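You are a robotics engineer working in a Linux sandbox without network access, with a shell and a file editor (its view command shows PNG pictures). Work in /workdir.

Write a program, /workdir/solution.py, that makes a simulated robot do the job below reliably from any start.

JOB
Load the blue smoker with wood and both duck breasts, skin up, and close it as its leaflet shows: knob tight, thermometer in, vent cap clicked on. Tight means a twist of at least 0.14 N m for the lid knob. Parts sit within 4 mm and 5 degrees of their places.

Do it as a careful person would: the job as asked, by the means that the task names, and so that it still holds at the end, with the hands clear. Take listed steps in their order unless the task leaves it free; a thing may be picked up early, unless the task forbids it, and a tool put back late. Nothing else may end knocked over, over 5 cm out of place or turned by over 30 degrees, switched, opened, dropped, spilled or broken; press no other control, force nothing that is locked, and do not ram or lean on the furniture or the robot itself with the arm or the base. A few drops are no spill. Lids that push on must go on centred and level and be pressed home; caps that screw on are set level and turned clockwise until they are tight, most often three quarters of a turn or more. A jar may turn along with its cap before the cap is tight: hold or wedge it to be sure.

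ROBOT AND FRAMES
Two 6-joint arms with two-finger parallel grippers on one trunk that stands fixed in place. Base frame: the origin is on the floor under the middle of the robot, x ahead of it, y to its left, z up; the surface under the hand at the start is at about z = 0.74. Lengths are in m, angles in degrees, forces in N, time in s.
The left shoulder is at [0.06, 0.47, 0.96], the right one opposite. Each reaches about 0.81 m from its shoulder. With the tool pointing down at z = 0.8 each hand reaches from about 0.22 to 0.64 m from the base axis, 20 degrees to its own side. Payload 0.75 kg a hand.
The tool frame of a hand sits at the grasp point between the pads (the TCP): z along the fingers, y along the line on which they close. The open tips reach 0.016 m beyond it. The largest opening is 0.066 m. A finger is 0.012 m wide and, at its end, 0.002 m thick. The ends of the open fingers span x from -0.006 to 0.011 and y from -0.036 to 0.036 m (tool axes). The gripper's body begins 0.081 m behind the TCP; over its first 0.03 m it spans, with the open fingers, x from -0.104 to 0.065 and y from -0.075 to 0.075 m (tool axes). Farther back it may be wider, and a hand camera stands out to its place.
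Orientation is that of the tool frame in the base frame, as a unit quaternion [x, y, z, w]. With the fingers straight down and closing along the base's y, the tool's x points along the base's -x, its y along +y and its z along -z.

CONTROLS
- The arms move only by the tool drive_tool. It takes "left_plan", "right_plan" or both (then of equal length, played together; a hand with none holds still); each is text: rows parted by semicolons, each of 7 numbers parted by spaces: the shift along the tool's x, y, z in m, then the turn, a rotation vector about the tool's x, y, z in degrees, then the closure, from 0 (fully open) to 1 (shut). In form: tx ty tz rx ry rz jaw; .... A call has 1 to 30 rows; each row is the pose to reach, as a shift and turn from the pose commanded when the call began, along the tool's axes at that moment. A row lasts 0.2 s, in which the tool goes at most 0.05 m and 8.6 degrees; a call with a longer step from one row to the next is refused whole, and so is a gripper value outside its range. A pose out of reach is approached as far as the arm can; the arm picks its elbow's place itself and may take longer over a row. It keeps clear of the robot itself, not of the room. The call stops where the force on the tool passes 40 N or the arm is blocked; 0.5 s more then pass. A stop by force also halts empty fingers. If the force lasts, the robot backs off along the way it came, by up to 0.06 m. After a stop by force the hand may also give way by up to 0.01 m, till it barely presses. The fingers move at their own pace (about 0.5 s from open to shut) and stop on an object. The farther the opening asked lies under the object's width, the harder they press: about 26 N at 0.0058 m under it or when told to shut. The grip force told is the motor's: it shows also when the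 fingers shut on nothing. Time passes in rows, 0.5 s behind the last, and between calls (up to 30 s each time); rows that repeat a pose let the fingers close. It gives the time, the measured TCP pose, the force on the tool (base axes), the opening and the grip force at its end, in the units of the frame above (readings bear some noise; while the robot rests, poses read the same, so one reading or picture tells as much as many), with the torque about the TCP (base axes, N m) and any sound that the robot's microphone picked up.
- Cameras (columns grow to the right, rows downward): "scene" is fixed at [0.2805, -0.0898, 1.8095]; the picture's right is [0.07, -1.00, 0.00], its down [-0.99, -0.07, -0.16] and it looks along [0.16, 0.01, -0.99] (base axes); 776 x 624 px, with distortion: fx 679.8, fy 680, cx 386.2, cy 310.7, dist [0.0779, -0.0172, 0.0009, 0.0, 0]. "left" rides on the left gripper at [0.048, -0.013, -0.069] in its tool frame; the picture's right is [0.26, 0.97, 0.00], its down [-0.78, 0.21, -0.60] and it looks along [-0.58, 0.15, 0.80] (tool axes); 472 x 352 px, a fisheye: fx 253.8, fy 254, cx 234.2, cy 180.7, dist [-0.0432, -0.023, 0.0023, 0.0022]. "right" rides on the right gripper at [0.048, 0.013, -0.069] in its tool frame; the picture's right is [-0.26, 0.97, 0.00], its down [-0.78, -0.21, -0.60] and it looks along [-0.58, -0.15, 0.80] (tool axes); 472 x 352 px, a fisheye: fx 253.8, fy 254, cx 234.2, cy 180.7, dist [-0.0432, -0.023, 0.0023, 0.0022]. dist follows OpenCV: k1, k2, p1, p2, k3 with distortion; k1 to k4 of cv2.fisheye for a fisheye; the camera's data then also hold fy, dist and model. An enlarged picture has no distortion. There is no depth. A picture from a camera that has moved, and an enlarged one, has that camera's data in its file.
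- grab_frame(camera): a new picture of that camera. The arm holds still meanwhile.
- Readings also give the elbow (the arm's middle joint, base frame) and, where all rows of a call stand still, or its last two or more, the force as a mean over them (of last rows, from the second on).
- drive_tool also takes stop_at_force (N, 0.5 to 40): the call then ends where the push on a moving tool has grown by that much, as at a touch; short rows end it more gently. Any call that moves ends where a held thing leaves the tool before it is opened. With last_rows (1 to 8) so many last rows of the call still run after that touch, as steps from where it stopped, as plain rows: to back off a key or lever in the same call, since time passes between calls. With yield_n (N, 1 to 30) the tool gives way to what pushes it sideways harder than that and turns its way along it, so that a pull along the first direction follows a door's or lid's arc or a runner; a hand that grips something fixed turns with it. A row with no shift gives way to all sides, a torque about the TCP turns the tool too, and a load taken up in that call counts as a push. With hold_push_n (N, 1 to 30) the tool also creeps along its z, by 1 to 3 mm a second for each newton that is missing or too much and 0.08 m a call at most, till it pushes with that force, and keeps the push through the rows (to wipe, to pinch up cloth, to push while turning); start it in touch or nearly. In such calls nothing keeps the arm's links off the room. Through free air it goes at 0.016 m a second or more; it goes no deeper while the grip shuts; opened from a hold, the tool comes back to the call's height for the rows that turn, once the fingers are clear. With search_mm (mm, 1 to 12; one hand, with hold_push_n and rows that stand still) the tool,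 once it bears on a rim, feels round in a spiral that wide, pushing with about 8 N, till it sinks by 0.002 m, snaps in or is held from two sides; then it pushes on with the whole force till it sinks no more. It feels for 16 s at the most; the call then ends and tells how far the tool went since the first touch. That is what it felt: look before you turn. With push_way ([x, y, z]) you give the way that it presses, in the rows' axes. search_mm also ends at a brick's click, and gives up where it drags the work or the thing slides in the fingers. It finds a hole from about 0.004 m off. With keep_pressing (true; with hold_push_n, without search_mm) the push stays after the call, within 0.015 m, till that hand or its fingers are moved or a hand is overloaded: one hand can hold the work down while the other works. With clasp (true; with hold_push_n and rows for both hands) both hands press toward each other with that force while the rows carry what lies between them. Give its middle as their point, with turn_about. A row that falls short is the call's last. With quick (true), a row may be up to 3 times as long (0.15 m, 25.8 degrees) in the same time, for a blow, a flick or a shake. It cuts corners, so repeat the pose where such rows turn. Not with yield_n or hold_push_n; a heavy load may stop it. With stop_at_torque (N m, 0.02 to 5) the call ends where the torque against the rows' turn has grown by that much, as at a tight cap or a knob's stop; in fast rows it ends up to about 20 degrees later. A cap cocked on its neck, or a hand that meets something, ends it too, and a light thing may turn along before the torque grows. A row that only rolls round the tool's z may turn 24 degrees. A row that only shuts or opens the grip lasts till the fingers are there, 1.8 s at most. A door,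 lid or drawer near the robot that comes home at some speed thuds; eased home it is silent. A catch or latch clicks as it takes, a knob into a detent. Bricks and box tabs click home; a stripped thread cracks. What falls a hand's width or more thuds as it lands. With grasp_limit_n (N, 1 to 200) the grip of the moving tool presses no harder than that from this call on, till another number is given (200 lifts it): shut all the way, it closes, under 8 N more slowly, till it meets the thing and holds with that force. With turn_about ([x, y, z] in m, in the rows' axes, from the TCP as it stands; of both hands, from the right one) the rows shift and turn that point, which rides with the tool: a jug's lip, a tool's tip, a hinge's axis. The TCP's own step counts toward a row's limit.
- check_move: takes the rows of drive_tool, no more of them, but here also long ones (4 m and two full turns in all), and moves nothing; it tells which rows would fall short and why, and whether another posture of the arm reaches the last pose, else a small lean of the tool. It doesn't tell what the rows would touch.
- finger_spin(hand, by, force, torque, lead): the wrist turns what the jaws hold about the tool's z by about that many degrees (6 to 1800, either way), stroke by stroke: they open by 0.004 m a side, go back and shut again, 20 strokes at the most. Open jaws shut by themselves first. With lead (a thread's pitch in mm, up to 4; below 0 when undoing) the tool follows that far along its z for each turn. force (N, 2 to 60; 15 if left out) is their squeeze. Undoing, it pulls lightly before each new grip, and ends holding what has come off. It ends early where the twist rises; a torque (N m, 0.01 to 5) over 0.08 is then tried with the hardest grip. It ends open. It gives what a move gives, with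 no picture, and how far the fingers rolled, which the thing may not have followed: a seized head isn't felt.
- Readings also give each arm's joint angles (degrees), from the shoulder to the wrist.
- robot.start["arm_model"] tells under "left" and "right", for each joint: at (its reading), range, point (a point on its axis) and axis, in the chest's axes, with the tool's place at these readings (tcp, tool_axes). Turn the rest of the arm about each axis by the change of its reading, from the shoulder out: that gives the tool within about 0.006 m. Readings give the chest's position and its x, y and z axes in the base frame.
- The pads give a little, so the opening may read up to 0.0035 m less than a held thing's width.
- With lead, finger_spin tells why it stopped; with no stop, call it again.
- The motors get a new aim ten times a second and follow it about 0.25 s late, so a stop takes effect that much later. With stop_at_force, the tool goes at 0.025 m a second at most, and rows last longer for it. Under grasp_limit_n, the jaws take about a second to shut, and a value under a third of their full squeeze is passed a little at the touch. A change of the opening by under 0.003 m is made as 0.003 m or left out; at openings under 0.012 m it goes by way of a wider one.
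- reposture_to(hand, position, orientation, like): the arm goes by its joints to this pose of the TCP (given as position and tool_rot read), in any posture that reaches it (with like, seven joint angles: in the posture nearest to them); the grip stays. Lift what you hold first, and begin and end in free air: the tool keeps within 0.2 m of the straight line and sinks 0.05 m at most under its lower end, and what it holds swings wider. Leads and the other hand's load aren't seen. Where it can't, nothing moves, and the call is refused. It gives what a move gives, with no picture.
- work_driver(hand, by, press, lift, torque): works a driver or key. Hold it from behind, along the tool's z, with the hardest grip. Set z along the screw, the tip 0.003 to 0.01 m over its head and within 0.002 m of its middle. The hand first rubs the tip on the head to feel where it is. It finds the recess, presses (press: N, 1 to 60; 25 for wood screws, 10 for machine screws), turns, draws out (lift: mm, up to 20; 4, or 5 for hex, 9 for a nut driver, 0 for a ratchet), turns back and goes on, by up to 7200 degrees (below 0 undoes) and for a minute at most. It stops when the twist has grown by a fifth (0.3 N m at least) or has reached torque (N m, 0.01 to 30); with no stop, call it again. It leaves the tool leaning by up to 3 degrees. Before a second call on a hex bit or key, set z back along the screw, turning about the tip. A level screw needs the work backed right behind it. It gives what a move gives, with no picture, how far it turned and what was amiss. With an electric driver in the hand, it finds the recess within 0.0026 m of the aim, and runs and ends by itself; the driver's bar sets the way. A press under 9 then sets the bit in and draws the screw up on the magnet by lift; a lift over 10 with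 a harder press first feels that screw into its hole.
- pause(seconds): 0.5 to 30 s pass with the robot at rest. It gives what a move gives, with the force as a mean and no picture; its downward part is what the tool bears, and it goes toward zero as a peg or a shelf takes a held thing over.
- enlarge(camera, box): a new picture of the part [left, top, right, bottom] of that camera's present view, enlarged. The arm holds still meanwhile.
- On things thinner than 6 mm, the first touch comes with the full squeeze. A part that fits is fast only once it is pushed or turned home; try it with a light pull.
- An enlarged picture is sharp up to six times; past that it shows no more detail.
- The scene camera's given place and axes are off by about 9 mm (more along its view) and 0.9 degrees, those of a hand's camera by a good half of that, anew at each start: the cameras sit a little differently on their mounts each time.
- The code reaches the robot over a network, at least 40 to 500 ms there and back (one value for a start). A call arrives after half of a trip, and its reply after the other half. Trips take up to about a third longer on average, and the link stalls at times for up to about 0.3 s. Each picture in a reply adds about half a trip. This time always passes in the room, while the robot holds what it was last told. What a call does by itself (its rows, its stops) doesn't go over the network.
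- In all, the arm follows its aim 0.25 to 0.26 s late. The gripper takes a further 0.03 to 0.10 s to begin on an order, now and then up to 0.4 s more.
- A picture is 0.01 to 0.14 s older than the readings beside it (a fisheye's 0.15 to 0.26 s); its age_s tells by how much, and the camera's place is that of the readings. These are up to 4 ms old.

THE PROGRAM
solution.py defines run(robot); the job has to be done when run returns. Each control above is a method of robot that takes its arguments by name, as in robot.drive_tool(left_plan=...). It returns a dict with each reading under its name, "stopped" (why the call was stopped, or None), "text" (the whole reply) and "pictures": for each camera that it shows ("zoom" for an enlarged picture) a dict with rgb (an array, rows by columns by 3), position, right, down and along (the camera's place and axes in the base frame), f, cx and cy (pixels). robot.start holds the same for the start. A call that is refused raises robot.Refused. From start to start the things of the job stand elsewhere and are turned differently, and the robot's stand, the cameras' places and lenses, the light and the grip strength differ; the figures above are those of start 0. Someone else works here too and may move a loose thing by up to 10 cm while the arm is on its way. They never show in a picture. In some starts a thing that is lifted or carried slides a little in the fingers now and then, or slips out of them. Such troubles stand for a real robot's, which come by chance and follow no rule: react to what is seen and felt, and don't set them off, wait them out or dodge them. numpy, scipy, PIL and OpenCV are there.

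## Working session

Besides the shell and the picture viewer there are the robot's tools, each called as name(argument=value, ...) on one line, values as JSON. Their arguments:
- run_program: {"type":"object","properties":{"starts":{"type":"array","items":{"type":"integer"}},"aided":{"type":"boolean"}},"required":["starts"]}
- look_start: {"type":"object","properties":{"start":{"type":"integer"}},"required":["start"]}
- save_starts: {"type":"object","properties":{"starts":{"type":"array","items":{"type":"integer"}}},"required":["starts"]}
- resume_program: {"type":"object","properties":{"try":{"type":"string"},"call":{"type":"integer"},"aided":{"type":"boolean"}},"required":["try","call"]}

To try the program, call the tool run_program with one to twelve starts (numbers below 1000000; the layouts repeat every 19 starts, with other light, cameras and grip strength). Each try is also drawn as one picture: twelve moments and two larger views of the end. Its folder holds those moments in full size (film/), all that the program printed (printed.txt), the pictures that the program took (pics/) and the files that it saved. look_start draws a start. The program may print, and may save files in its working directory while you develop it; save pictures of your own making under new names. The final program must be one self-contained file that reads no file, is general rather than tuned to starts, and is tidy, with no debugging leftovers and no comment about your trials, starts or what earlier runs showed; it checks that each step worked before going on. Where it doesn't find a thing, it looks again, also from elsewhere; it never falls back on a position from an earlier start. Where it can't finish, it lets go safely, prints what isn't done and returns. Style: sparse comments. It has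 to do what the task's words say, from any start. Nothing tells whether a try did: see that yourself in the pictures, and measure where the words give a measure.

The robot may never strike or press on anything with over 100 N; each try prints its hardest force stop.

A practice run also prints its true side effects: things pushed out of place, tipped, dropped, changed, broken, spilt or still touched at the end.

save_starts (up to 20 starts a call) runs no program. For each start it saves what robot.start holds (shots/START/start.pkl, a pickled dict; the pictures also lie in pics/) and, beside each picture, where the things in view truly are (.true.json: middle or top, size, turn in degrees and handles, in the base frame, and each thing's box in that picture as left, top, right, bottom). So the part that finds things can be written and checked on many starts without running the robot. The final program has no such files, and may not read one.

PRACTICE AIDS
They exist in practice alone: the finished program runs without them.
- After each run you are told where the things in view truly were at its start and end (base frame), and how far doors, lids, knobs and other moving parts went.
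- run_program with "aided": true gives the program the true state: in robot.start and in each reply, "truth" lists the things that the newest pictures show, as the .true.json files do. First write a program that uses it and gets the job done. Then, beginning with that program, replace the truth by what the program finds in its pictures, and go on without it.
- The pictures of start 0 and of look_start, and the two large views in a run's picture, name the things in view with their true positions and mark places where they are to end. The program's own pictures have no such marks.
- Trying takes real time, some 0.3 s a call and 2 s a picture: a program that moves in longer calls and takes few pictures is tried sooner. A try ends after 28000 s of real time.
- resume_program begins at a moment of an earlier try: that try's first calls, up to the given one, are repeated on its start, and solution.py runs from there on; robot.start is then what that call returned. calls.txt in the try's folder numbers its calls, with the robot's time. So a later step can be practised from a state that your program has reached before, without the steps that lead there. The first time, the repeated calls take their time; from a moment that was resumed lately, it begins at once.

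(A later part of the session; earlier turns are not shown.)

```bash
cd /workdir && cat src/g_survey.py src/b_camera.py
```

```text
# ---------------------------------------------------------------- finding the things

# Mean and spread of a colour, as tones less those of the table, and what any other colour counts.
COLOURS = {"wood": ((0, 0, 0), (0.4, 0.12, 0.045), 0.05), "blue": ((-0.17, 0.65, 0.05), (0.4, 0.25, 0.12), 0.02),
           "steel": ((0.2, 0.25, 0.01), (0.3, 0.1, 0.06), 0.05), "black": ((-0.25, 0.25, 0), (0.25, 0.12, 0.06), 0.05),
           "rubber": ((-0.95, 0.28, 0), (0.3, 0.15, 0.08), 0.05), "red": ((0, -0.35, -0.35), (0.3, 0.22, 0.15), 0.05),
           "skin": ((0.22, 0.08, 0.045), (0.25, 0.11, 0.075), 0.15), "cherry": ((0.17, 0, 0.01), (0.11, 0.1, 0.05), 0.35),
           "pale": ((0.18, 0.05, 0.04), (0.4, 0.3, 0.055), 0.05)}


def patch(x, y, z, a, b):
    return np.array([[x + i * a, y + k * b, z] for i in (-1, 0, 1) for k in (-1, 0, 1)])


AROUND = "wood", np.array([34 * rz(a)[:, 0] for a in range(0, 360, 30)])
PATCHES = {
    "pan": [("blue", patch(0, 0, 60, 52, 87))],
    "lid": [("blue", patch(0, 0, 40, 55, 45)), ("rubber", patch(0, GROMMET, 46, 2, 2))],
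    "guard": [("steel", patch(0, 0, 27, 42, 78))], "grid": [("wood", patch(0, 0, 2, 45, 78))],
    "block": [("pale", patch(0, 0, 13, 6, 5)), ("cherry", patch(0, 0, 17, 8, 7)), AROUND],
    "duck": [("skin", patch(0, 0, 24, 30, 8))],
    "knob": [("black", patch(0, 0, 22, 7, 7)), AROUND], "cap": [("red", patch(0, 0, 10, 4, 4))],
    "thermometer": [("steel", patch(0, 0, 48, 7, 7))], "stand": [("wood", patch(6, 0, 40, 1, 16))],
    "board": [("steel", np.vstack([patch(0, 0, 8, 6, 24), patch(0, 0, 8, 134, 27)]))],
}
ROUND = "knob", "cap", "thermometer"
SYMMETRY = {"lid": 360, "stand": 360} | dict.fromkeys(ROUND, 1)
TIPPED = {"block": [ry(90), rx(90)], "cap": [ry(90), ry(180)], "knob": [ry(61), ry(90), ry(180)],
          "thermometer": [ry(68), ry(90), ry(180)]}
ON_STAND = {"thermometer": flat(-18, 0, 0, 6), "cap": flat(22, 0, 0, 40)}
SURE, LIKELY = 0.33, 0.2  # merits of a place found for a thing
ORIGIN, CELLS, PITCH = np.array([50, -720]), (400, 680), 2


class TopView:
    """A picture redrawn from above on a level plane."""

    def __init__(self, shot, z):
        self.eye, self.z = shot.T[:3, 3], z
        x, y = np.indices(CELLS) * PITCH + ORIGIN[:, None, None]
        pixels = shot.project(np.dstack([x, y, np.full(CELLS, z)]))
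        self.free = sample(shot.free, pixels, cv2.INTER_NEAREST) > 0
        self.tones = sample(shot.tones, pixels)
        table = self.free & (abs(x - 375) < 145) & (abs(y + 100) < 330) & (self.tones[..., 1] < -0.12)
        self.tones -= np.median(self.tones[table], 0) if table.any() else 0

    def likeness(self, colour):
        mean, spread, least = COLOURS[colour]
        tones = self.tones - mean
        if colour == "cherry":
            tones[..., 0] -= cv2.resize(median_filter(self.tones[::4, ::4, 0], 9), CELLS[::-1])
        return (least + (1 - least) * np.exp(-0.5 * ((tones / spread) ** 2).sum(2)) * self.free).astype("f4")

    def edge_maps(self):
        """The strength of edges for eight directions of their normal."""
        gx, gy = np.gradient(self.tones, axis=(0, 1))
        sizes = [norm(gx * np.cos(a) + gy * np.sin(a), axis=2) for a in np.arange(8) * np.pi / 8]
        sizes = [np.maximum(0, sizes[k] - 0.7 * sizes[(k + 4) % 8]) for k in range(8)]
        return [np.where(self.free, cv2.GaussianBlur(cv2.dilate(size / (size + 0.03), np.ones((2, 2))), (0, 0), 0.8),
                         0.2).astype("f4") for size in sizes]

    def cells(self, points):
        points = self.eye + (points - self.eye) * (self.z - self.eye[2]) / (points[:, 2:] - self.eye[2])
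        return (points[:, :2] - ORIGIN) / PITCH


def search(shot, sort, z, patches, rest=np.eye(3), area=None):
    """The scores and poses at which a picture looks most like a thing resting at height z, within an area."""
    kind, found = KINDS[sort], []
    view = TopView(shot, z + 0.6 * kind.size[2])
    edges, colours = view.edge_maps(), [view.likeness(colour) for colour, _ in patches]
    half = int(np.clip((view.eye[2] - z) / 16, 20, 60))
    period = 360 if abs(rest[2, 2]) < 0.9 and sort in ROUND else SYMMETRY.get(sort, 180)
    yaws = np.arange(0, period, np.clip(800 // kind.size[:2].max(), 4, 10))
    tile = np.dstack(np.indices((2 * half, 2 * half))) * PITCH

    def mean_at(maps, cells, weights):
        total = np.zeros((2 * half, 2 * half), "f4")
        for image, (i, k), weight in zip(maps, np.rint(cells).astype(int) - half, weights):
            if 0 <= i <= CELLS[0] - 2 * half and 0 <= k <= CELLS[1] - 2 * half:
                total += weight * image[i:i + 2 * half, k:k + 2 * half]
        return total / (np.sum(weights) + 1e-9)

    for x, y in itertools.product(np.arange(190, 700, 2 * half * PITCH), np.arange(-560, 500, 2 * half * PITCH)):
        places = tile + [x, y]
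        for yaw in yaws:
            T = kind.lying(rz(yaw) @ rest, *places[half, half], z)
            score = (places[..., 0] < 720) * (area(places, yaw) if area else 1.0)
            for image, (_, points) in zip(colours, patches):
                score = score * mean_at([image] * len(points), view.cells(apply(T, points)), [1] * len(points))
            if score.max() < 0.15:
                continue
            rows = visible_edges(kind, T, view.eye, [])
            points = apply(T, rows[:, :3])
            cells = view.cells(points)
            tangent = view.cells(points + rows[:, 3:6] @ T[:3, :3].T) - cells
            bins = (np.rint(np.arctan2(tangent[:, 1], tangent[:, 0]) * 8 / np.pi).astype(int) + 4) % 8
            score = np.sqrt(score) * mean_at([edges[k] for k in bins], cells, rows[:, 12])
            for _ in range(4):
                i, k = np.unravel_index(score.argmax(), score.shape)
                found.append((score[i, k], places[i, k], yaw))
                score[max(0, i - 8):i + 9, max(0, k - 8):k + 9] = 0
    best = []
    for score, place, yaw in sorted(found, key=lambda item: -item[0])[:600]:
        if score > 0.15 and all(norm(place - other) > 0.6 * kind.size[:2].min() for _, other, _ in best):
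            best.append((score, place, yaw))
    return [(score, kind.lying(rz(yaw) @ rest, *place, z)) for score, place, yaw in best[:4]]


def leaning(kind, T, layout):
    """The pose in which a flat thing let down at T comes to rest on the bodies under it."""
    steps = [np.arange(1.5 - size / 2, size / 2, 3) for size in kind.size[:2]]
    points = apply(T, [(x, y, 0) for x, y in itertools.product(*steps)])
    cloud = np.c_[points[:, :2] - T[:2, 3], heights(points, layout)]
    planes = Solid(np.r_[cloud, np.zeros((1, 3))]).planes
    plane = max(planes[planes[:, 2] > 0.01], key=lambda plane: plane[3] / plane[2])
    tilt = unit(np.cross(EZ, plane[:3])) * np.degrees(np.arccos(plane[2]))
    return pose([*T[:2, 3], -plane[3] / plane[2]], turn(tilt) @ T[:3, :3])


class Survey(World):
    """Keeps track of what stands where on the table."""

    def __init__(self, robot):
        super().__init__(robot)
        self.left_end, self.room, self.tones = -np.inf, None, None
        for name, T in ON_STAND.items():
            self.things[name].attach(self.things["stand"], T, [1, 1, 0.3, 0.5, 0.5, 2])

    def rise(self, arm, z=905):
        for _ in range(4):
            with suppress(Stopped):
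                if arm.place()[2, 3] < z - 8:
                    arm.go(arm.over(arm.place(), z), 20)

    def park_arms(self):
        for arm in self.arms:
            if not arm.parked:
                self.rise(arm)
                arm.jump(pose([20, arm.side * 200, 1030], rz(-arm.side * 90) @ DOWN))
                arm.parked = True

    def suppose(self, thing, T, camera, blocks, firm):
        """Puts a thing where a camera seems to show it, as unsure as that camera's pose."""
        relative = inv(camera()) @ T

        def seen():
            eye, there = camera()[:3, 3], camera() @ relative
            position = eye + (there[:3, 3] - eye) * (T[2, 3] - eye[2]) / (there[2, 3] - eye[2])
            return pose(position, rz(yaw_of(there @ inv(T))) @ T[:3, :3])

        shift, spin = 3 + thing.kind.size.max() / 40, 2 + 250 / thing.kind.size.max()
        rise, tilt = (4, 7) if not firm else (0.7, 2) if is_tipped(T) else (0.3, 0.1)
        thing.parent, thing.found = None, True
        self.belief.derive(thing.name, seen, blocks, [shift, shift, rise, tilt, tilt, spin])

    def trail(self, thing, z, reach):
        """Where a lost thing can be: where it was, or within reach where the table has changed since it was seen."""
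        tones, then = thing.sighting
        still = norm(cv2.GaussianBlur(self.tones - tones, (0, 0), 1.5), axis=2) < 0.06
        still = cv2.erode(still.astype("u1"), np.ones((int(thing.kind.size[:2].min() * 0.64) | 1,) * 2))

        def area(places, _):
            pixels = self.overview.project(np.dstack([places, np.full(places.shape[:2], z + thing.kind.size[2] / 2)]))
            way = norm(places - thing.last[:2, 3], axis=2)
            changed = sample(still, pixels, cv2.INTER_NEAREST) == 0
            return (way < 15) | (norm(places - then[:2, 3], axis=2) < 15) | ((way < reach) & changed)

        return area

    def searches(self, thing):
        """Where and how to search for a thing, in order: the height, colours, ways of resting and area."""
        sort, last, board = thing.sort, thing.last, self.things["board"]
        riders = [other for other in self.things.values() if other.parent is thing and other.found]
        plain, upright = PATCHES[sort][:sort not in ("pan", "grid")], [np.eye(3)]
        full = PATCHES[sort] + [(colour, apply(self.belief[other.name], points))
                                for other in riders for colour, points in PATCHES[other.sort]]

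        def on_board(places, yaw):
            local = (places - board.place()[:2, 3]) @ board.place()[:2, :2]
            return (abs(local) < [100, 12]).all(2) & (abs(wrap(yaw - yaw_of(board.place()), 180)) < 12)

        if sort == "duck" and board.known() and last is None:
            yield TABLE + board.kind.size[2], full, upright, on_board
        if last is not None:
            z = thing.kind.lowest(last)
            yield z, plain, upright + TIPPED.get(sort, []), self.trail(thing, z, 140)
        z = TABLE + (thing.slot[3] if thing.slot else 0)
        area = None if last is None else self.trail(thing, z, np.inf)
        yield z, plain if riders and sort != "stand" else full, upright, area
        if last is not None and sort in TIPPED:
            yield z, plain, TIPPED[sort], area

    def candidates(self, thing, shot, z, patches, rests, area):
        """The likely poses of a thing with their scores, the likeliest first."""
        free, usual = shot.free.copy(), -90 if thing.last is None else yaw_of(thing.last)
        for other in self.known():
            if other.sort == thing.sort or not (area or (other.sort, thing.sort) == ("board", "duck")):
                for solid in other.kind.solids:
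                    shot.hide(other.place(), solid, 0)
        places = [place for rest in rests for place in search(shot, thing.sort, z, patches, rest, area)]
        places.sort(key=lambda place: -place[0])
        shot.free = free
        trace("FIND", thing.name, area and area.__name__, [(round(float(s), 2), T[:2, 3], round(tilt_of(T))) for s, T in places[:6]])  # DEV
        return [(score, T if is_tipped(T) or (thing.sort in SYMMETRY and not thing.slot)
                 else flat(*T[:2, 3], wrap(yaw_of(T) - usual, 180) + usual, T[2, 3])) for score, T in places[:9]]

    def restings(self, thing, T, eye):
        """The poses that a thing appearing at T may have, each with its bearer, if seated, and whether it lies flat."""
        kind, layout = thing.kind, self.layout(thing)
        sight = apply(T, kind.middle) - eye

        def at(z):
            return pose(T[:3, 3] + sight * (z - kind.lowest(T)) / sight[2], T[:3, :3])

        if thing.slot:
            return [(T, None, True)]
        seats = [(self.things[name], flat(0, y, 0, z)) for sort, name, y, z in SLOTS if sort == thing.sort]
        seats += [(self.things["stand"], seat) for sort, seat in ON_STAND.items() if sort == thing.sort]
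        seats = [(bearer, bearer.place() @ seat) for bearer, seat in seats if bearer.known() and not is_tipped(T)]
        seated = [(at(U[2, 3]), bearer, True) for bearer, U in seats if norm((at(U[2, 3]) - U)[:2, 3]) < 10]
        cocked = [(U @ pose([11 * s, 0, 21.6], ry(-23 * s)), None, False) for _, U in seats for s in (-1, 1)
                  if thing.sort == "guard" and norm((T - U)[:2, 3]) < 30]  # with one skirt on a ledge
        z = kind.lowest(T)
        for _ in range(2):
            z = heights(apply(at(z), [kind.middle]), layout)[0]
        firm = np.ptp(heights(apply(at(z), kind.middle + 0.8 * (kind.wire - kind.middle)), layout)) < 2
        if thing.last is None:
            return [(at(z) if firm else T, None, True)]
        poses = [at(z)]
        if not firm and not is_tipped(T) and thing.sort not in ROUND:
            poses += [U for U in (at(TABLE), leaning(kind, at(z / 2 + TABLE / 2 + 5), layout)) if not is_tipped(U)]
        return seated + cocked + [(U, None, firm) for U in poses]

    def clashes(self, thing, bearer):
        """Whether a thing would stand inside another one."""
        core = apply(thing.place(), thing.kind.middle + 0.6 * (thing.kind.wire - thing.kind.middle))
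        return any(other.kind.gap_to(apply(inv(other.place()), core), 1) < -5 for other in self.known()
                   if not (other.slot or other.rides(thing) or other is bearer))

    def find_in(self, thing, shot, camera, blocks, bar):
        """Searches a picture for a thing and checks the likely places, on enlarged pictures if it is the scene's.

        Returns the merit of the best place, which is taken if that passes the bar.
        """
        before, parent, best = self.belief.save(), thing.parent, None
        most, sure = 0, False
        for how in list(self.searches(thing)):
            shot.T = camera()
            for score, T in [] if sure else self.candidates(thing, shot, *how):
                if sure and norm((T - best[1])[:2, 3]) > 45:
                    continue
                close = shot if shot.fisheye else self.zoom(apply(T, thing.kind.wire), 30)
                for U, bearer, firm in self.restings(thing, T, camera()[:3, 3]) if close else []:
                    self.suppose(thing, U, camera, blocks, firm)
                    share = self.locate(close, camera, blocks, thing, 0.4, doubts=(0,))
                    share *= min(1, 2 * self.in_view(close, thing)) * (not self.clashes(thing, bearer))
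                    stayed = thing.last is not None and norm(between(thing.last, thing.place())[:3]) < 6
                    share += 0.1 * (tilt_of(U) > 150) + 0.08 * stayed + 0.06 * bool(bearer) - 0.04 * (not firm)
                    trace("   as", round(tilt_of(U)), U[:3, 3], bearer and bearer.name, firm, round(share, 2), "->", thing.place()[:3, 3], round(tilt_of(thing.place())))  # DEV
                    share -= thing.kind.least
                    if share > -0.1 and share + score / 2 > most:
                        most, best = share + score / 2, (self.belief.save(), U, bearer)
                        sure = share > 0.12 and most > SURE
                    self.belief.restore(before)
                    thing.parent, thing.found = parent, False
                keep(close)  # DEV
        if most > bar:
            saved, U, bearer = best
            self.belief.restore(saved)
            thing.parent, thing.found, thing.sought, thing.misses = None, True, False, 0
            thing.sighting = self.tones, thing.place()
            if bearer:
                thing.rest(bearer, (inv(bearer.place()) @ U)[2, 3], 1.5, 1.5)
            audit(self, thing, None)  # DEV
        trace("MERIT", thing.name, round(most, 2), bar)  # DEV
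        return most

    def look_for(self, thing, view=None, bar=SURE):
        """Searches for a thing from a view, which is an arm and its pose, or else with the scene camera."""
        if view is None:
            return self.find_in(thing, self.overview, self.scene_camera, ["scene"], bar)
        arm, T = view
        arm.jump(T)
        arm.open()
        self.look(arm)
        merit = self.find_in(thing, self.shot, arm.camera, arm.blocks + [arm.mount], bar)
        self.park_arms()
        return merit

    def scan(self, thing):
        """Searches from many views, the nearest first; if none leaves no doubt, it takes the best."""
        last = (400, 0) if thing.last is None else thing.last[:2, 3]
        views = [(self.arms[y <= 0], pose([x, y, 980], ry(8) @ DOWN))
                 for x in (200, 320, 470) for y in (-400, -200, 0, 200, 380)]
        views = sorted([(arm, T) for arm, T in views if arm.joints_for(T) is not None],
                       key=lambda view: norm(view[1][:2, 3] + [60, 0] - last)) + [None]
        merits = []
        while not thing.found and len(merits) < len(views):
            merits.append(self.look_for(thing, views[len(merits)]))
        if not thing.found and max(merits) > LIKELY:
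            self.look_for(thing, views[np.argmax(merits)], LIKELY)
        return thing.found

    def survey(self):
        """Checks the things on the table against a new scene picture and finds those that have gone."""
        self.park_arms()
        shot = self.overview = Shot(self.robot.grab_frame(camera="scene")["pictures"]["scene"])
        shot.T = self.scene_camera()
        self.hide_arms(shot)
        self.tones = np.where(shot.free[..., None], shot.tones, np.nan)
        trace("SURVEY #%d" % mark(shot)); self.focus = None  # DEV
        for thing in self.things.values():
            if not thing.found and thing.last is not None:
                self.look_for(thing)
        standing = [thing for thing in self.things.values() if not thing.parent and thing.sort != "duck"]
        riding = [thing for thing in self.things.values() if not (thing in standing or thing.slot or thing.sort == "pan")]
        for things in (standing, riding):
            for thing in things:
                if thing.found and self.in_view(shot, thing) > 0.5:
                    if (self.fit_thing(shot, self.scene_camera, ["scene"], thing, 2) > 0.55
                            or self.look_from_above(thing)[thing]):
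                        thing.sighting = self.tones, thing.place()
                    else:
                        thing.lose()
            for thing in [thing for thing in things if not thing.found and self.look_for(thing) <= SURE]:
                if not thing.sought and not self.scan(thing):
                    thing.sought = thing.last is not None and thing.sort not in ("pan", "lid")  # it may be covered
                    if not thing.sought:
                        raise Trouble(f"the {thing.sort} is nowhere to be seen")
        shot.T = self.scene_camera()
        keep(shot)  # DEV
        self.map_table(shot)

    def map_table(self, shot):
        """Notes how far each point of the table in view is from things that are no part of the job."""
        view = TopView(shot, TABLE)
        for thing in self.known():
            shot.hide(thing.place(), Solid(thing.kind.wire), 12)
            self.left_end = max(self.left_end, apply(thing.place(), thing.kind.wire)[:, 1].max())
        x, y = np.indices(CELLS) * PITCH + ORIGIN[:, None, None]
        unknown = (cv2.erode(TopView(shot, TABLE).free.astype("u1"), np.ones((5, 5))) > 0) & (x > 240) & (x < 640)
        sharp = norm(np.dstack(np.gradient(view.tones, axis=(0, 1))), axis=2) > 0.04
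        odd = (view.likeness("wood") < 0.15) & ((view.tones[..., 0] > 0.05) | (view.tones[..., 2] < -0.1))
        odd = (odd | sharp) & unknown & (y < self.left_end - 35)
        _, clusters = cv2.connectedComponents(cv2.dilate(odd.astype("u1"), np.ones((13, 13))))
        bare = np.ones(CELLS, "u1")
        for k in np.nonzero(np.bincount(clusters[odd]) > 150)[0]:
            cv2.fillConvexPoly(bare, cv2.convexHull(np.argwhere(odd & (clusters == k))[:, ::-1].astype("i4")), 0)
        self.room = np.where(view.free, cv2.distanceTransform(bare, cv2.DIST_L2, 3) * PITCH, 20)

    def room_at(self, points):
        i, k = np.clip((points[:, :2] - ORIGIN) // PITCH, 0, np.subtract(CELLS, 1)).astype(int).T
        return self.room[i, k].min()

    def is_bare(self, points):
        return self.room_at(points) > 40 and points[:, 1].max() < self.left_end - 35

# ---------------------------------------------------------------- pictures

def sample(image, pixels, mode=cv2.INTER_LINEAR):
    pixels = pixels.astype("f4")
    return cv2.remap(image, pixels[..., 0], pixels[..., 1], mode, borderMode=cv2.BORDER_CONSTANT)


class Shot:
    """A picture as brightness, blueness and greenness, with its lens and place."""

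    def __init__(self, data):
        self.lens = data
        u, _, v = np.linalg.svd(np.c_[data["right"], data["down"], data["along"]])
        self.T = pose(np.array(data["position"]) * 1000, u @ v)
        self.size = np.array(data["rgb"].shape[1::-1])
        r, g, b = np.moveaxis(cv2.GaussianBlur(data["rgb"].astype("f4"), (0, 0), 0.7), 2, 0)
        total = r + g + b + 30
        self.tones = np.dstack([np.log(total) / 2, 1.5 * (b - r) / total, (2 * g - r - b) / total])
        self.free = np.pad(np.ones(self.size[::-1] - 6, "u1"), 3)
        self.fisheye = data.get("model") == "fisheye"
        if self.fisheye:
            y, x = np.mgrid[:self.size[1], :self.size[0]]
            radius = np.hypot(x - data["cx"], y - data["cy"]).astype(int)
            lit = np.bincount(radius.ravel(), total.ravel() > 100) / np.maximum(1, np.bincount(radius.ravel()))
            self.free[radius > np.nonzero(lit > 0.15)[0].max(initial=200) - 8] = 0

    def project(self, points):
        lens = self.lens
        x, y, z = np.moveaxis((np.asarray(points, float) - self.T[:3, 3]) @ self.T[:3, :3], -1, 0)
        if self.fisheye:
            r = np.hypot(x, y) + 1e-9
            t, k = np.arctan2(r, z), lens["dist"]
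            q = np.minimum(t * t, 2)
            gain = t * (1 + q * (k[0] + q * (k[1] + q * (k[2] + q * k[3])))) / r
            a, b = x * gain, y * gain
        else:
            a, b = x / np.maximum(z, 1), y / np.maximum(z, 1)
            if "dist" in lens:
                q, k = np.minimum(a * a + b * b, 2), lens["dist"]
                gain = 1 + q * (k[0] + q * (k[1] + q * k[4]))
                a, b = (a * gain + 2 * k[2] * a * b + k[3] * (q + 2 * a * a),
                        b * gain + k[2] * (q + 2 * b * b) + 2 * k[3] * a * b)
        return np.stack([lens["f"] * a + lens["cx"], lens.get("fy", lens["f"]) * b + lens["cy"]], -1)

    def hide(self, T, solid, margin):
        """Masks the pixels that a solid covers, with a margin in mm."""
        corners = apply(T, solid.corners)
        cloud = (corners[:, None] + corners[None]).reshape(-1, 3) / 2
        depth = (cloud - self.T[:3, 3]) @ self.T[:3, 2]
        if (depth > 5).sum() < 3:
            return
        hull = cv2.convexHull(np.clip(self.project(cloud[depth > 5]), -5000, 5000).astype("i4"))
        reach = margin * self.lens["f"] / max(60, norm(corners.mean(0) - self.T[:3, 3]))
        cv2.fillConvexPoly(self.free, hull, 0)
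        cv2.polylines(self.free, [hull], True, 0, int(2 * reach) + 1)


def fit_edges(shot, edges_at, T0, spread, rounds=3):
    """Fits a model's edges to a picture, starting from T0 with the covariance spread.

    Returns the step from T0, its information matrix, and the share and number of edge points matched.
    """
    rng = np.random.default_rng(0)
    root = np.linalg.cholesky(spread + 1e-8 * np.eye(6))
    z, doubt = np.zeros(6), np.eye(6) * 1.5
    for stage in range(rounds + 2):
        T = nudge(T0, root @ z)
        edges = edges_at(T)
        points = apply(T, edges[:, :3])
        u = shot.project(points)
        seen = sample(shot.free, np.r_[u, [[0, 0]]][None], cv2.INTER_NEAREST)[0, :-1] > 0
        if seen.sum() < 8:
            return np.zeros(6), np.zeros((6, 6)), 0.0, 0
        edges, points, u = edges[seen], points[seen], u[seen]
        tangent = unit(shot.project(points + 0.1 * edges[:, 3:6] @ T[:3, :3].T) - u)
        normal = np.c_[-tangent[:, 1], tangent[:, 0]]
        normal *= np.sign(((shot.project(points + 0.1 * edges[:, 6:9] @ T[:3, :3].T) - u) * normal).sum(1))[:, None]
        J = np.stack([((shot.project(apply(nudge(T, d / 100), edges[:, :3])) - u) * normal).sum(1) * 100
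                      for d in np.eye(6)], 1)
        A, index = J @ root, np.arange(len(u))
        reach = np.clip(1.5 * np.sqrt(((A @ doubt) * A).sum(1)), 3, 10)[:, None, None] * np.linspace(-1, 1, 7)[:, None]
        weight = edges[:, 12] * sample(shot.free, u[:, None] + normal[:, None] * reach, cv2.INTER_NEAREST).all(1) + 1e-6
        searching = stage < rounds
        pitch = max(0.5, np.sqrt(np.mean(((A @ doubt) * A).sum(1))) / 8) if searching else 0.5
        half = 28 if searching else 10
        offsets = np.arange(-half - 2, half + 3) * pitch
        lines = u[:, None] + normal[:, None] * offsets[:, None]
        profile = sample(cv2.GaussianBlur(shot.tones, (0, 0), min(pitch, 12)) if pitch > 0.8 else shot.tones, lines)
        slope, cue = profile[:, 4:] - profile[:, :-4], edges[:, None, 9:12]
        free = sample(shot.free, lines, cv2.INTER_NEAREST)
        free, size = free[:, 4:] * free[:, :-4], norm(slope, axis=2)
        response = size * np.where(cue.any(2), 0.1 + np.maximum((unit(slope) * cue).sum(2), 0) ** 2, 1) * free
        if searching:
            score = np.where(free > 0, response / (response + 0.15), 0.15) * weight[:, None]
            score = cv2.GaussianBlur(score.astype("f4"), (7, 1), 1.2, sigmaY=0.01)
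            crowd = rng.standard_normal((3000, 6)) @ np.linalg.cholesky(doubt).T
            for _ in range(5):
                bins = np.clip(np.rint(crowd @ A.T / pitch).astype(int) + half, 0, 2 * half)
                merit = score[index, bins].sum(1) / weight.sum() - 0.004 * ((crowd + z) ** 2).sum(1)
                best = crowd[np.argsort(-merit)[:60]]
                scatter = np.linalg.cholesky(np.cov(best.T) * 0.3 + doubt * 1e-5)
                crowd = np.r_[best, best[rng.integers(0, 60, 900)] + rng.standard_normal((900, 6)) @ scatter.T]
            z = z + best[0]
            doubt = inv(inv(doubt) + A.T @ A / len(A) * 6 / max(2 * pitch, 1.2) ** 2)
            continue
        k = np.clip((response * np.exp(-0.08 * offsets[2:-2] ** 2)).argmax(1), 1, 2 * half - 1)
        for _ in range(2):
            rises = [response[index, k + s] > response[index, k] for s in (1, -1)]
            k = np.clip(k + rises[0] - rises[1], 1, 2 * half - 1)
        left, peak, right = (response[index, k + s] for s in (-1, 0, 1))
        shift = (k - half + np.clip((right - left) / (4 * peak - 2 * left - 2 * right + 1e-6), -1, 1)) * pitch
        trust, step = weight * peak ** 2 / (peak ** 2 + 0.04 ** 2), np.zeros(6)
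        slack = max(0.7, 0.25 * shot.lens["f"] / norm(T[:3, 3] - shot.T[:3, 3]))
        for _ in range(8):
            miss = (shift - A @ step) / slack
            w = trust / (1 + miss ** 2) ** 2 / (2 * slack) ** 2
            step = np.linalg.solve(A.T @ (A * w[:, None]) + np.eye(6), A.T @ (w * shift) - z)
        z = z + step
    matched = trust * (abs(miss) < 1.7)
    DBG.append((shot, u + normal * (A @ step)[:, None], matched / weight))  # DEV
    return root @ z, J.T @ (J * w[:, None]), matched.sum() / weight.sum(), int((matched > weight / 2).sum())
```

```bash
cd /workdir && cat src/a_geometry.py; cat dev/ed.py dev/rep.sh dev/tr.sh dev/fin.py dev/build.sh dev/main_a.py dev/main_d.py dev/sv.py; ls dev runs* 2>/dev/null | head -150
```

```text
"""Loads and closes the duck smoker. Lengths are in mm, angles in degrees."""
import itertools
import re
from contextlib import suppress
from functools import lru_cache

import cv2
import numpy as np
from numpy.linalg import inv, norm
from scipy.ndimage import median_filter
from scipy.spatial import ConvexHull
from scipy.spatial.transform import Rotation

EX, EY, EZ = np.eye(3)
TABLE = 740.0
DOWN = np.diag([-1.0, 1.0, -1.0])


class Trouble(Exception):
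    """A step did not work out."""


# ---------------------------------------------------------------- geometry

def turn(vector):
    return cv2.Rodrigues(np.radians(np.asarray(vector, float)))[0]


def turn_of(R):
    return np.degrees(Rotation.from_matrix(R[:3, :3]).as_rotvec())


def rx(angle):
    c, s = np.cos(np.radians(angle)), np.sin(np.radians(angle))
    return np.array([[1, 0, 0], [0, c, -s], [0, s, c]])


def ry(angle):
    c, s = np.cos(np.radians(angle)), np.sin(np.radians(angle))
    return np.array([[c, 0, s], [0, 1, 0], [-s, 0, c]])


def rz(angle):
    c, s = np.cos(np.radians(angle)), np.sin(np.radians(angle))
    return np.array([[c, -s, 0], [s, c, 0], [0, 0, 1]])


def wrap(angle, period=360):
    return (angle + period / 2) % period - period / 2


def unit(v):
    return v / (norm(v, axis=-1, keepdims=True) + 1e-12)


def pose(position=(0, 0, 0), R=np.eye(3)):
    T = np.eye(4)
    T[:3, :3], T[:3, 3] = R, position
    return T


def flat(x, y, yaw, z=TABLE):
    return pose([x, y, z], rz(yaw))


def yaw_of(T):
    return np.degrees(np.arctan2(T[1, 0] - T[0, 1], T[0, 0] + T[1, 1]))


def tilt_of(T):
    return np.degrees(np.arccos(np.clip(T[2, 2], -1, 1)))


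def is_tipped(T):
    return tilt_of(T) > 45


def apply(T, points):
    return np.asarray(points, float) @ T[:3, :3].T + T[:3, 3]


def nudge(T, step):
    return pose(T[:3, 3] + step[:3], turn(step[3:]) @ T[:3, :3])


def between(A, B):
    return np.r_[B[:3, 3] - A[:3, 3], turn_of(B[:3, :3] @ A[:3, :3].T)]


def raised(T, height):
    return pose(T[:3, 3] + height * EZ, T[:3, :3])


def at_height(T, z):
    return raised(T, z - T[2, 3])


def creases_of(hull):
    """The ends of a hull's edges, the faces on their two sides and the cosine between these."""
    face, slot = np.nonzero(hull.neighbors > np.arange(len(hull.neighbors))[:, None])
    faces = face, hull.neighbors[face, slot]
    ends = [hull.points[hull.simplices[face, (slot + k) % 3]] for k in (1, 2)]
    return ends, faces, (hull.equations[faces[0], :3] * hull.equations[faces[1], :3]).sum(1)


class Solid:
    """The convex hull of some corners."""

    def __init__(self, corners):
        self.corners = np.array(corners, float)
        self.hull = ConvexHull(self.corners)
        self.planes = np.unique(self.hull.equations.round(4), axis=0)

    def wire(self):
        ends, _, cosine = creases_of(self.hull)
        return np.vstack([np.linspace(a, b, int(norm(b - a) / 6) + 2) for a, b, c in zip(*ends, cosine) if c < 0.999])

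    def gap(self, points):
        return (points @ self.planes[:, :3].T + self.planes[:, 3]).max(-1)

    def crossing(self, eye, points, grow):
        """Where the rays to the points enter (1 is the point itself); inf if they miss."""
        height = self.planes[:, :3] @ eye + self.planes[:, 3] - grow
        rate = (points - eye) @ self.planes[:, :3].T + 1e-9
        t = -height / rate
        enter, leave = np.where(rate < 0, t, 0).max(1), np.where(rate > 0, t, np.inf).min(1)
        return np.where(enter < leave, enter, np.inf)


class Body:
    """A rigid shape made of solids."""

    def __init__(self, solids):
        self.solids = solids
        self.wire = np.unique(np.vstack([solid.wire() for solid in solids]).round(1), axis=0)
        self.low, self.high = self.wire.min(0), self.wire.max(0)
        self.middle, self.radius = (self.low + self.high) / 2, norm(self.high - self.low) / 2

    def lowest(self, T):
        return (self.wire @ T[2, :3]).min() + T[2, 3]

    def lying(self, R, x, y, z):
        """The pose turned by R with the middle over a point and the lowest corner at height z."""
        return pose(np.r_[[x, y] - (R @ self.middle)[:2], z - self.lowest(pose(R=R))], R)

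    def gap_to(self, points, far):
        points = points[((points > self.low - far) & (points < self.high + far)).all(1)]
        return min([far] + [solid.gap(points).min() for solid in self.solids if len(points)])

    def gap(self, T, other, U, far=30):
        """About the distance between this body at T and another at U, up to far."""
        into = inv(U) @ T
        if norm(apply(into, self.middle) - other.middle) > self.radius + other.radius + far:
            return far
        return min(other.gap_to(apply(into, self.wire), far), self.gap_to(apply(inv(into), other.wire), far))


def heights(points, layout):
    """The height of the topmost surface over some points of the table; layout lists (body, pose)."""
    eye, points = np.r_[points[0, :2], 1e5], np.c_[points[:, :2], np.full(len(points), TABLE)]
    hits = [solid.crossing(apply(inv(T), eye), apply(inv(T), points), 0) for body, T in layout for solid in body.solids]
    return eye[2] + np.minimum(1, np.min(hits, 0)) * (TABLE - eye[2])


def box(xs, ys, zs):
    return Solid(list(itertools.product(xs, ys, zs)))


def slab(a, b, z0, z1):
    return box((-a, a), (-b, b), (z0, z1))


def drum(r, z0, z1, y=0):
    return Solid([rz(a) @ [r, 0, z] + y * EY for a in range(0, 360, 30) for z in (z0, z1)])

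def sub(p,*pairs):
    p='/workdir/src/'+p; s=open(p).read()
    for a,b in zip(pairs[::2],pairs[1::2]):
        assert s.count(a)==1,(p,a,s.count(a))
        s=s.replace(a,b)
    open(p,'w').write(s)
#!/bin/bash
# rep.sh RUNDIRPREFIX : short report
for d in /workdir/runs/$1*; do echo "== $d"; grep -E "GRASP|REST|INSPECT|!!!|END|STROKE|twist|stopped" $d/trace.txt | sed -E 's/([0-9]\.[0-9])[0-9]+/\1/g; s/ +/ /g' | cut -c1-${2:-110}; done
#!/bin/bash
# tr.sh RUN from to [regex] [cols]
awk -v a=$2 -v b=$3 '$1>=a && $1<=b' /workdir/runs/$1*/trace.txt | grep -E "${4:-.}" | sed -E 's/([0-9]\.[0-9]{2})[0-9]+/\1/g; s/ +/ /g; s/\[ /[/g' | cut -c1-${5:-170}
# fin.py RUNPREFIX.. : true final places of the parts in aided runs
import re,glob,sys,pickle,numpy as np
from lib import NAMES,wrap,SLOTS
num=lambda s:[float(x) for x in re.findall(r'-?\d+\.?\d*',s)]
for d in sorted(sum((glob.glob(f'/workdir/runs/{p}*') for p in sys.argv[1:]),[])):
    last={};L=open(d+'/trace.txt').read().split('\n')
    for a,b in zip(L,L[1:]):
        if 'INSPECT' in a and 'true rel' in b:
            n=re.match(r'\d+ INSPECT ([a-z]+( \d\b(?!\.))?)',a).group(1); v=num(b.split('true rel')[1]); last[n]=v+[num(b.split(' true ')[1])[0]]
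    o=[]
    for n,v in last.items():
        s=n.split()[0]; sl=min([k for k in SLOTS if k[0]==s],key=lambda k:abs(k[2]-v[1]))
        o.append('%s %.1f/%d%s'%(s[:2],np.linalg.norm([v[0],v[1]-sl[2],v[2]-sl[3]+(4 if s=='knob' else 1.5*(s=='cap'))]),0 if s in('knob','cap') else abs(wrap(v[3],180)),'/t%d'%v[4] if v[4] else ''))
    st=[]
    for f in sorted(glob.glob(d+'/shot*.pkl')):
        if len(st)>0 and f<sorted(glob.glob(d+'/shot*.pkl'))[-25]: continue
        t=[t for t in pickle.load(open(f,'rb'))['truth'] if t['name']=='thermometer stand']
        if t: st.append(t[0])
    s='stand %.0f/%.0f'%(1000*np.linalg.norm(np.subtract(st[0]['centre'],st[-1]['centre'])),wrap(st[0]['yaw']-st[-1]['yaw'])) if len(st)>1 else ''
    print(d.split('/')[-1],' '.join(o),s,'tw',[num(l)[-1] for l in L if ' twist ' in l][-1:])
#!/bin/bash
# build.sh [dev main [RUN CALL]]  -> solution.py ; without argument the final file
cd /workdir
if [ -n "$1" ]; then cat src/[a-y]_*.py dev/devpre.py dev/$1 > solution.py; if [ -n "$2" ]; then echo "RESUME=('$2',$3)" >> solution.py; else echo "RESUME=None" >> solution.py; fi; else cat src/[a-z]_*.py | grep -v '# DEV$' > solution.py; fi
python3 -c "import ast;ast.parse(open('/workdir/solution.py').read())" && wc -l solution.py

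def run(robot):
    robot=Spy(robot)
    j=_JOB[0]=load_state(Job,robot,*RESUME) if RESUME else Job(robot)
    do_job(j); trace('END real',round(time.time()-_T0),'cpu',round(time.process_time()))

# forced drops: {sort: (index of the lift of that sort, share of the way)}
PLANS = {
 0: {'block': (1, .5), 'duck': (0, .5), 'knob': (0, .4), 'cap': (0, .3), 'thermometer': (0, .3)},
 1: {'stand': (0, .5), 'guard': (1, .5), 'grid': (0, .5), 'lid': (0, .4)},
}
class Dropper(Job):
    def carry(s, arm, goal, margin):
        sort = arm.held.sort; n = s.lifts[sort] = s.lifts.get(sort, -1) + 1
        if sort not in s.plan or s.plan[sort][0] != n: return super().carry(arm, goal, margin)
        go = arm.go
        def cut(T, step=25, **k):
            if step != 20: return go(T, step, **k)
            path = arm.path(arm.place(), T, step); arm.follow(path[:max(1, int(len(path) * s.plan[sort][1]))])
            trace('FORCED DROP', sort, arm.held.place()[:3, 3]); arm.open(arm.hold.release); arm.shut(200); raise Stopped('forced drop of the ' + sort)
        arm.go = cut
        try: super().carry(arm, goal, margin)
        finally: del arm.go
def run(robot):
    robot=Spy(robot); trace('cwd', os.getcwd())
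    j=_JOB[0]=load_state(Dropper,robot,*RESUME) if RESUME else Dropper(robot)
    m = re.search(r'start(\d+)', os.getcwd()); k = int(m.group(1)) if m else int(j.arms[0].q[0] * 10)
    j.lifts = {}; j.plan = PLANS[k % len(PLANS)]; trace('PLAN', j.plan)
    do_job(j); trace('END real',round(time.time()-_T0),'cpu',round(time.process_time()))
# sv.py RUN k n1 n2 ... : overlay of the fits of shots
from lib import *
def load(run,n):
    d=pickle.load(open(glob.glob(f'/workdir/runs/{run}*/shot{n:03d}.pkl')[0],'rb')); s=Shot(d['lens']); s.T=d['T']; s.d=d; s.free0=s.free.copy(); s.free=np.unpackbits(d["free"])[:s.free.size].reshape(s.free.shape); return s
if __name__=='__main__':
    ims=[]
    for a in sys.argv[3:]:
        n,*b=a.split(':'); s=load(sys.argv[1],int(n)); k=float(sys.argv[2])
        im=show(s,[(s,u,w) for u,w in s.d['dbg']],k)
        if b: l,t,r,bt=[int(int(v)*k) for v in b[0].split(',')]; im=im[t:bt,l:r]
        ims.append(label(im,n))
    pack(ims)
dev:
a1.py
a2.py
a3.py
a4.py
arm0.py
arm1.py
b1.py
b2.py
b3.py
b4.py
b5.py
b6.py
b7.py
b8.py
b9.py
ba.py
base.py
bench.py
bf.py
bt.py
build.sh
c1.py
c2.py
c3.py
cal.py
cal0.pkl
cal_3.pkl
cal_8.pkl
cams.pkl
crops.py
devpre.py
dims.py
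dry.py
dry_0.txt
dry_10.txt
dry_15.txt
dry_5.txt
e1.py
e2.py
e3.py
e4.py
e5.py
ed.py
f1.py
f2.py
f3.py
fin.py
fing.py
fs.py
g1.py
g2.py
g3.py
g4.py
geo.py
kin0.py
lay.py
leaf.py
lib.py
m0.png
m1.png
m2.png
m3.png
m3.py
m4.py
main_a.py
main_b.py
main_d.py
main_k.py
mk.sh
mont.py
mount.pkl
o1.txt
o2.txt
ov.py
panT.pkl
rep.sh
s1.py
sets.pkl
sheet.py
st.py
sv.py
t1.py
t10.py
t11.py
t12.py
t13.py
t14.py
t15.py
t2.py
t20.py
t21.py
t22.py
t3.py
t4.py
t5.py
t6.py
t7.py
t8.py
t9.py
tr.sh
v.png
v1.png
vis0.py
x0.py
x1.py
x2.py
x3.py
x4.py
zs.py

runs:
002_start0
003_start2
004_start4
005_start15
006_start15
006_start3
007_start3
008_start2
008_start4
008_start6
008_start9
009_start3
009_start8
010_start6
011_start6
012_start16
013_start0
014_start3
017_start3
018_start8
019_start3
020_start3
021_start3
022_start3
023_start3
024_start3
025_start3
026_start3
027_start3
028_start0
028_start1
029_start2
029_start4
030_start24
030_start40
031_start22
031_start26
031_start31
```

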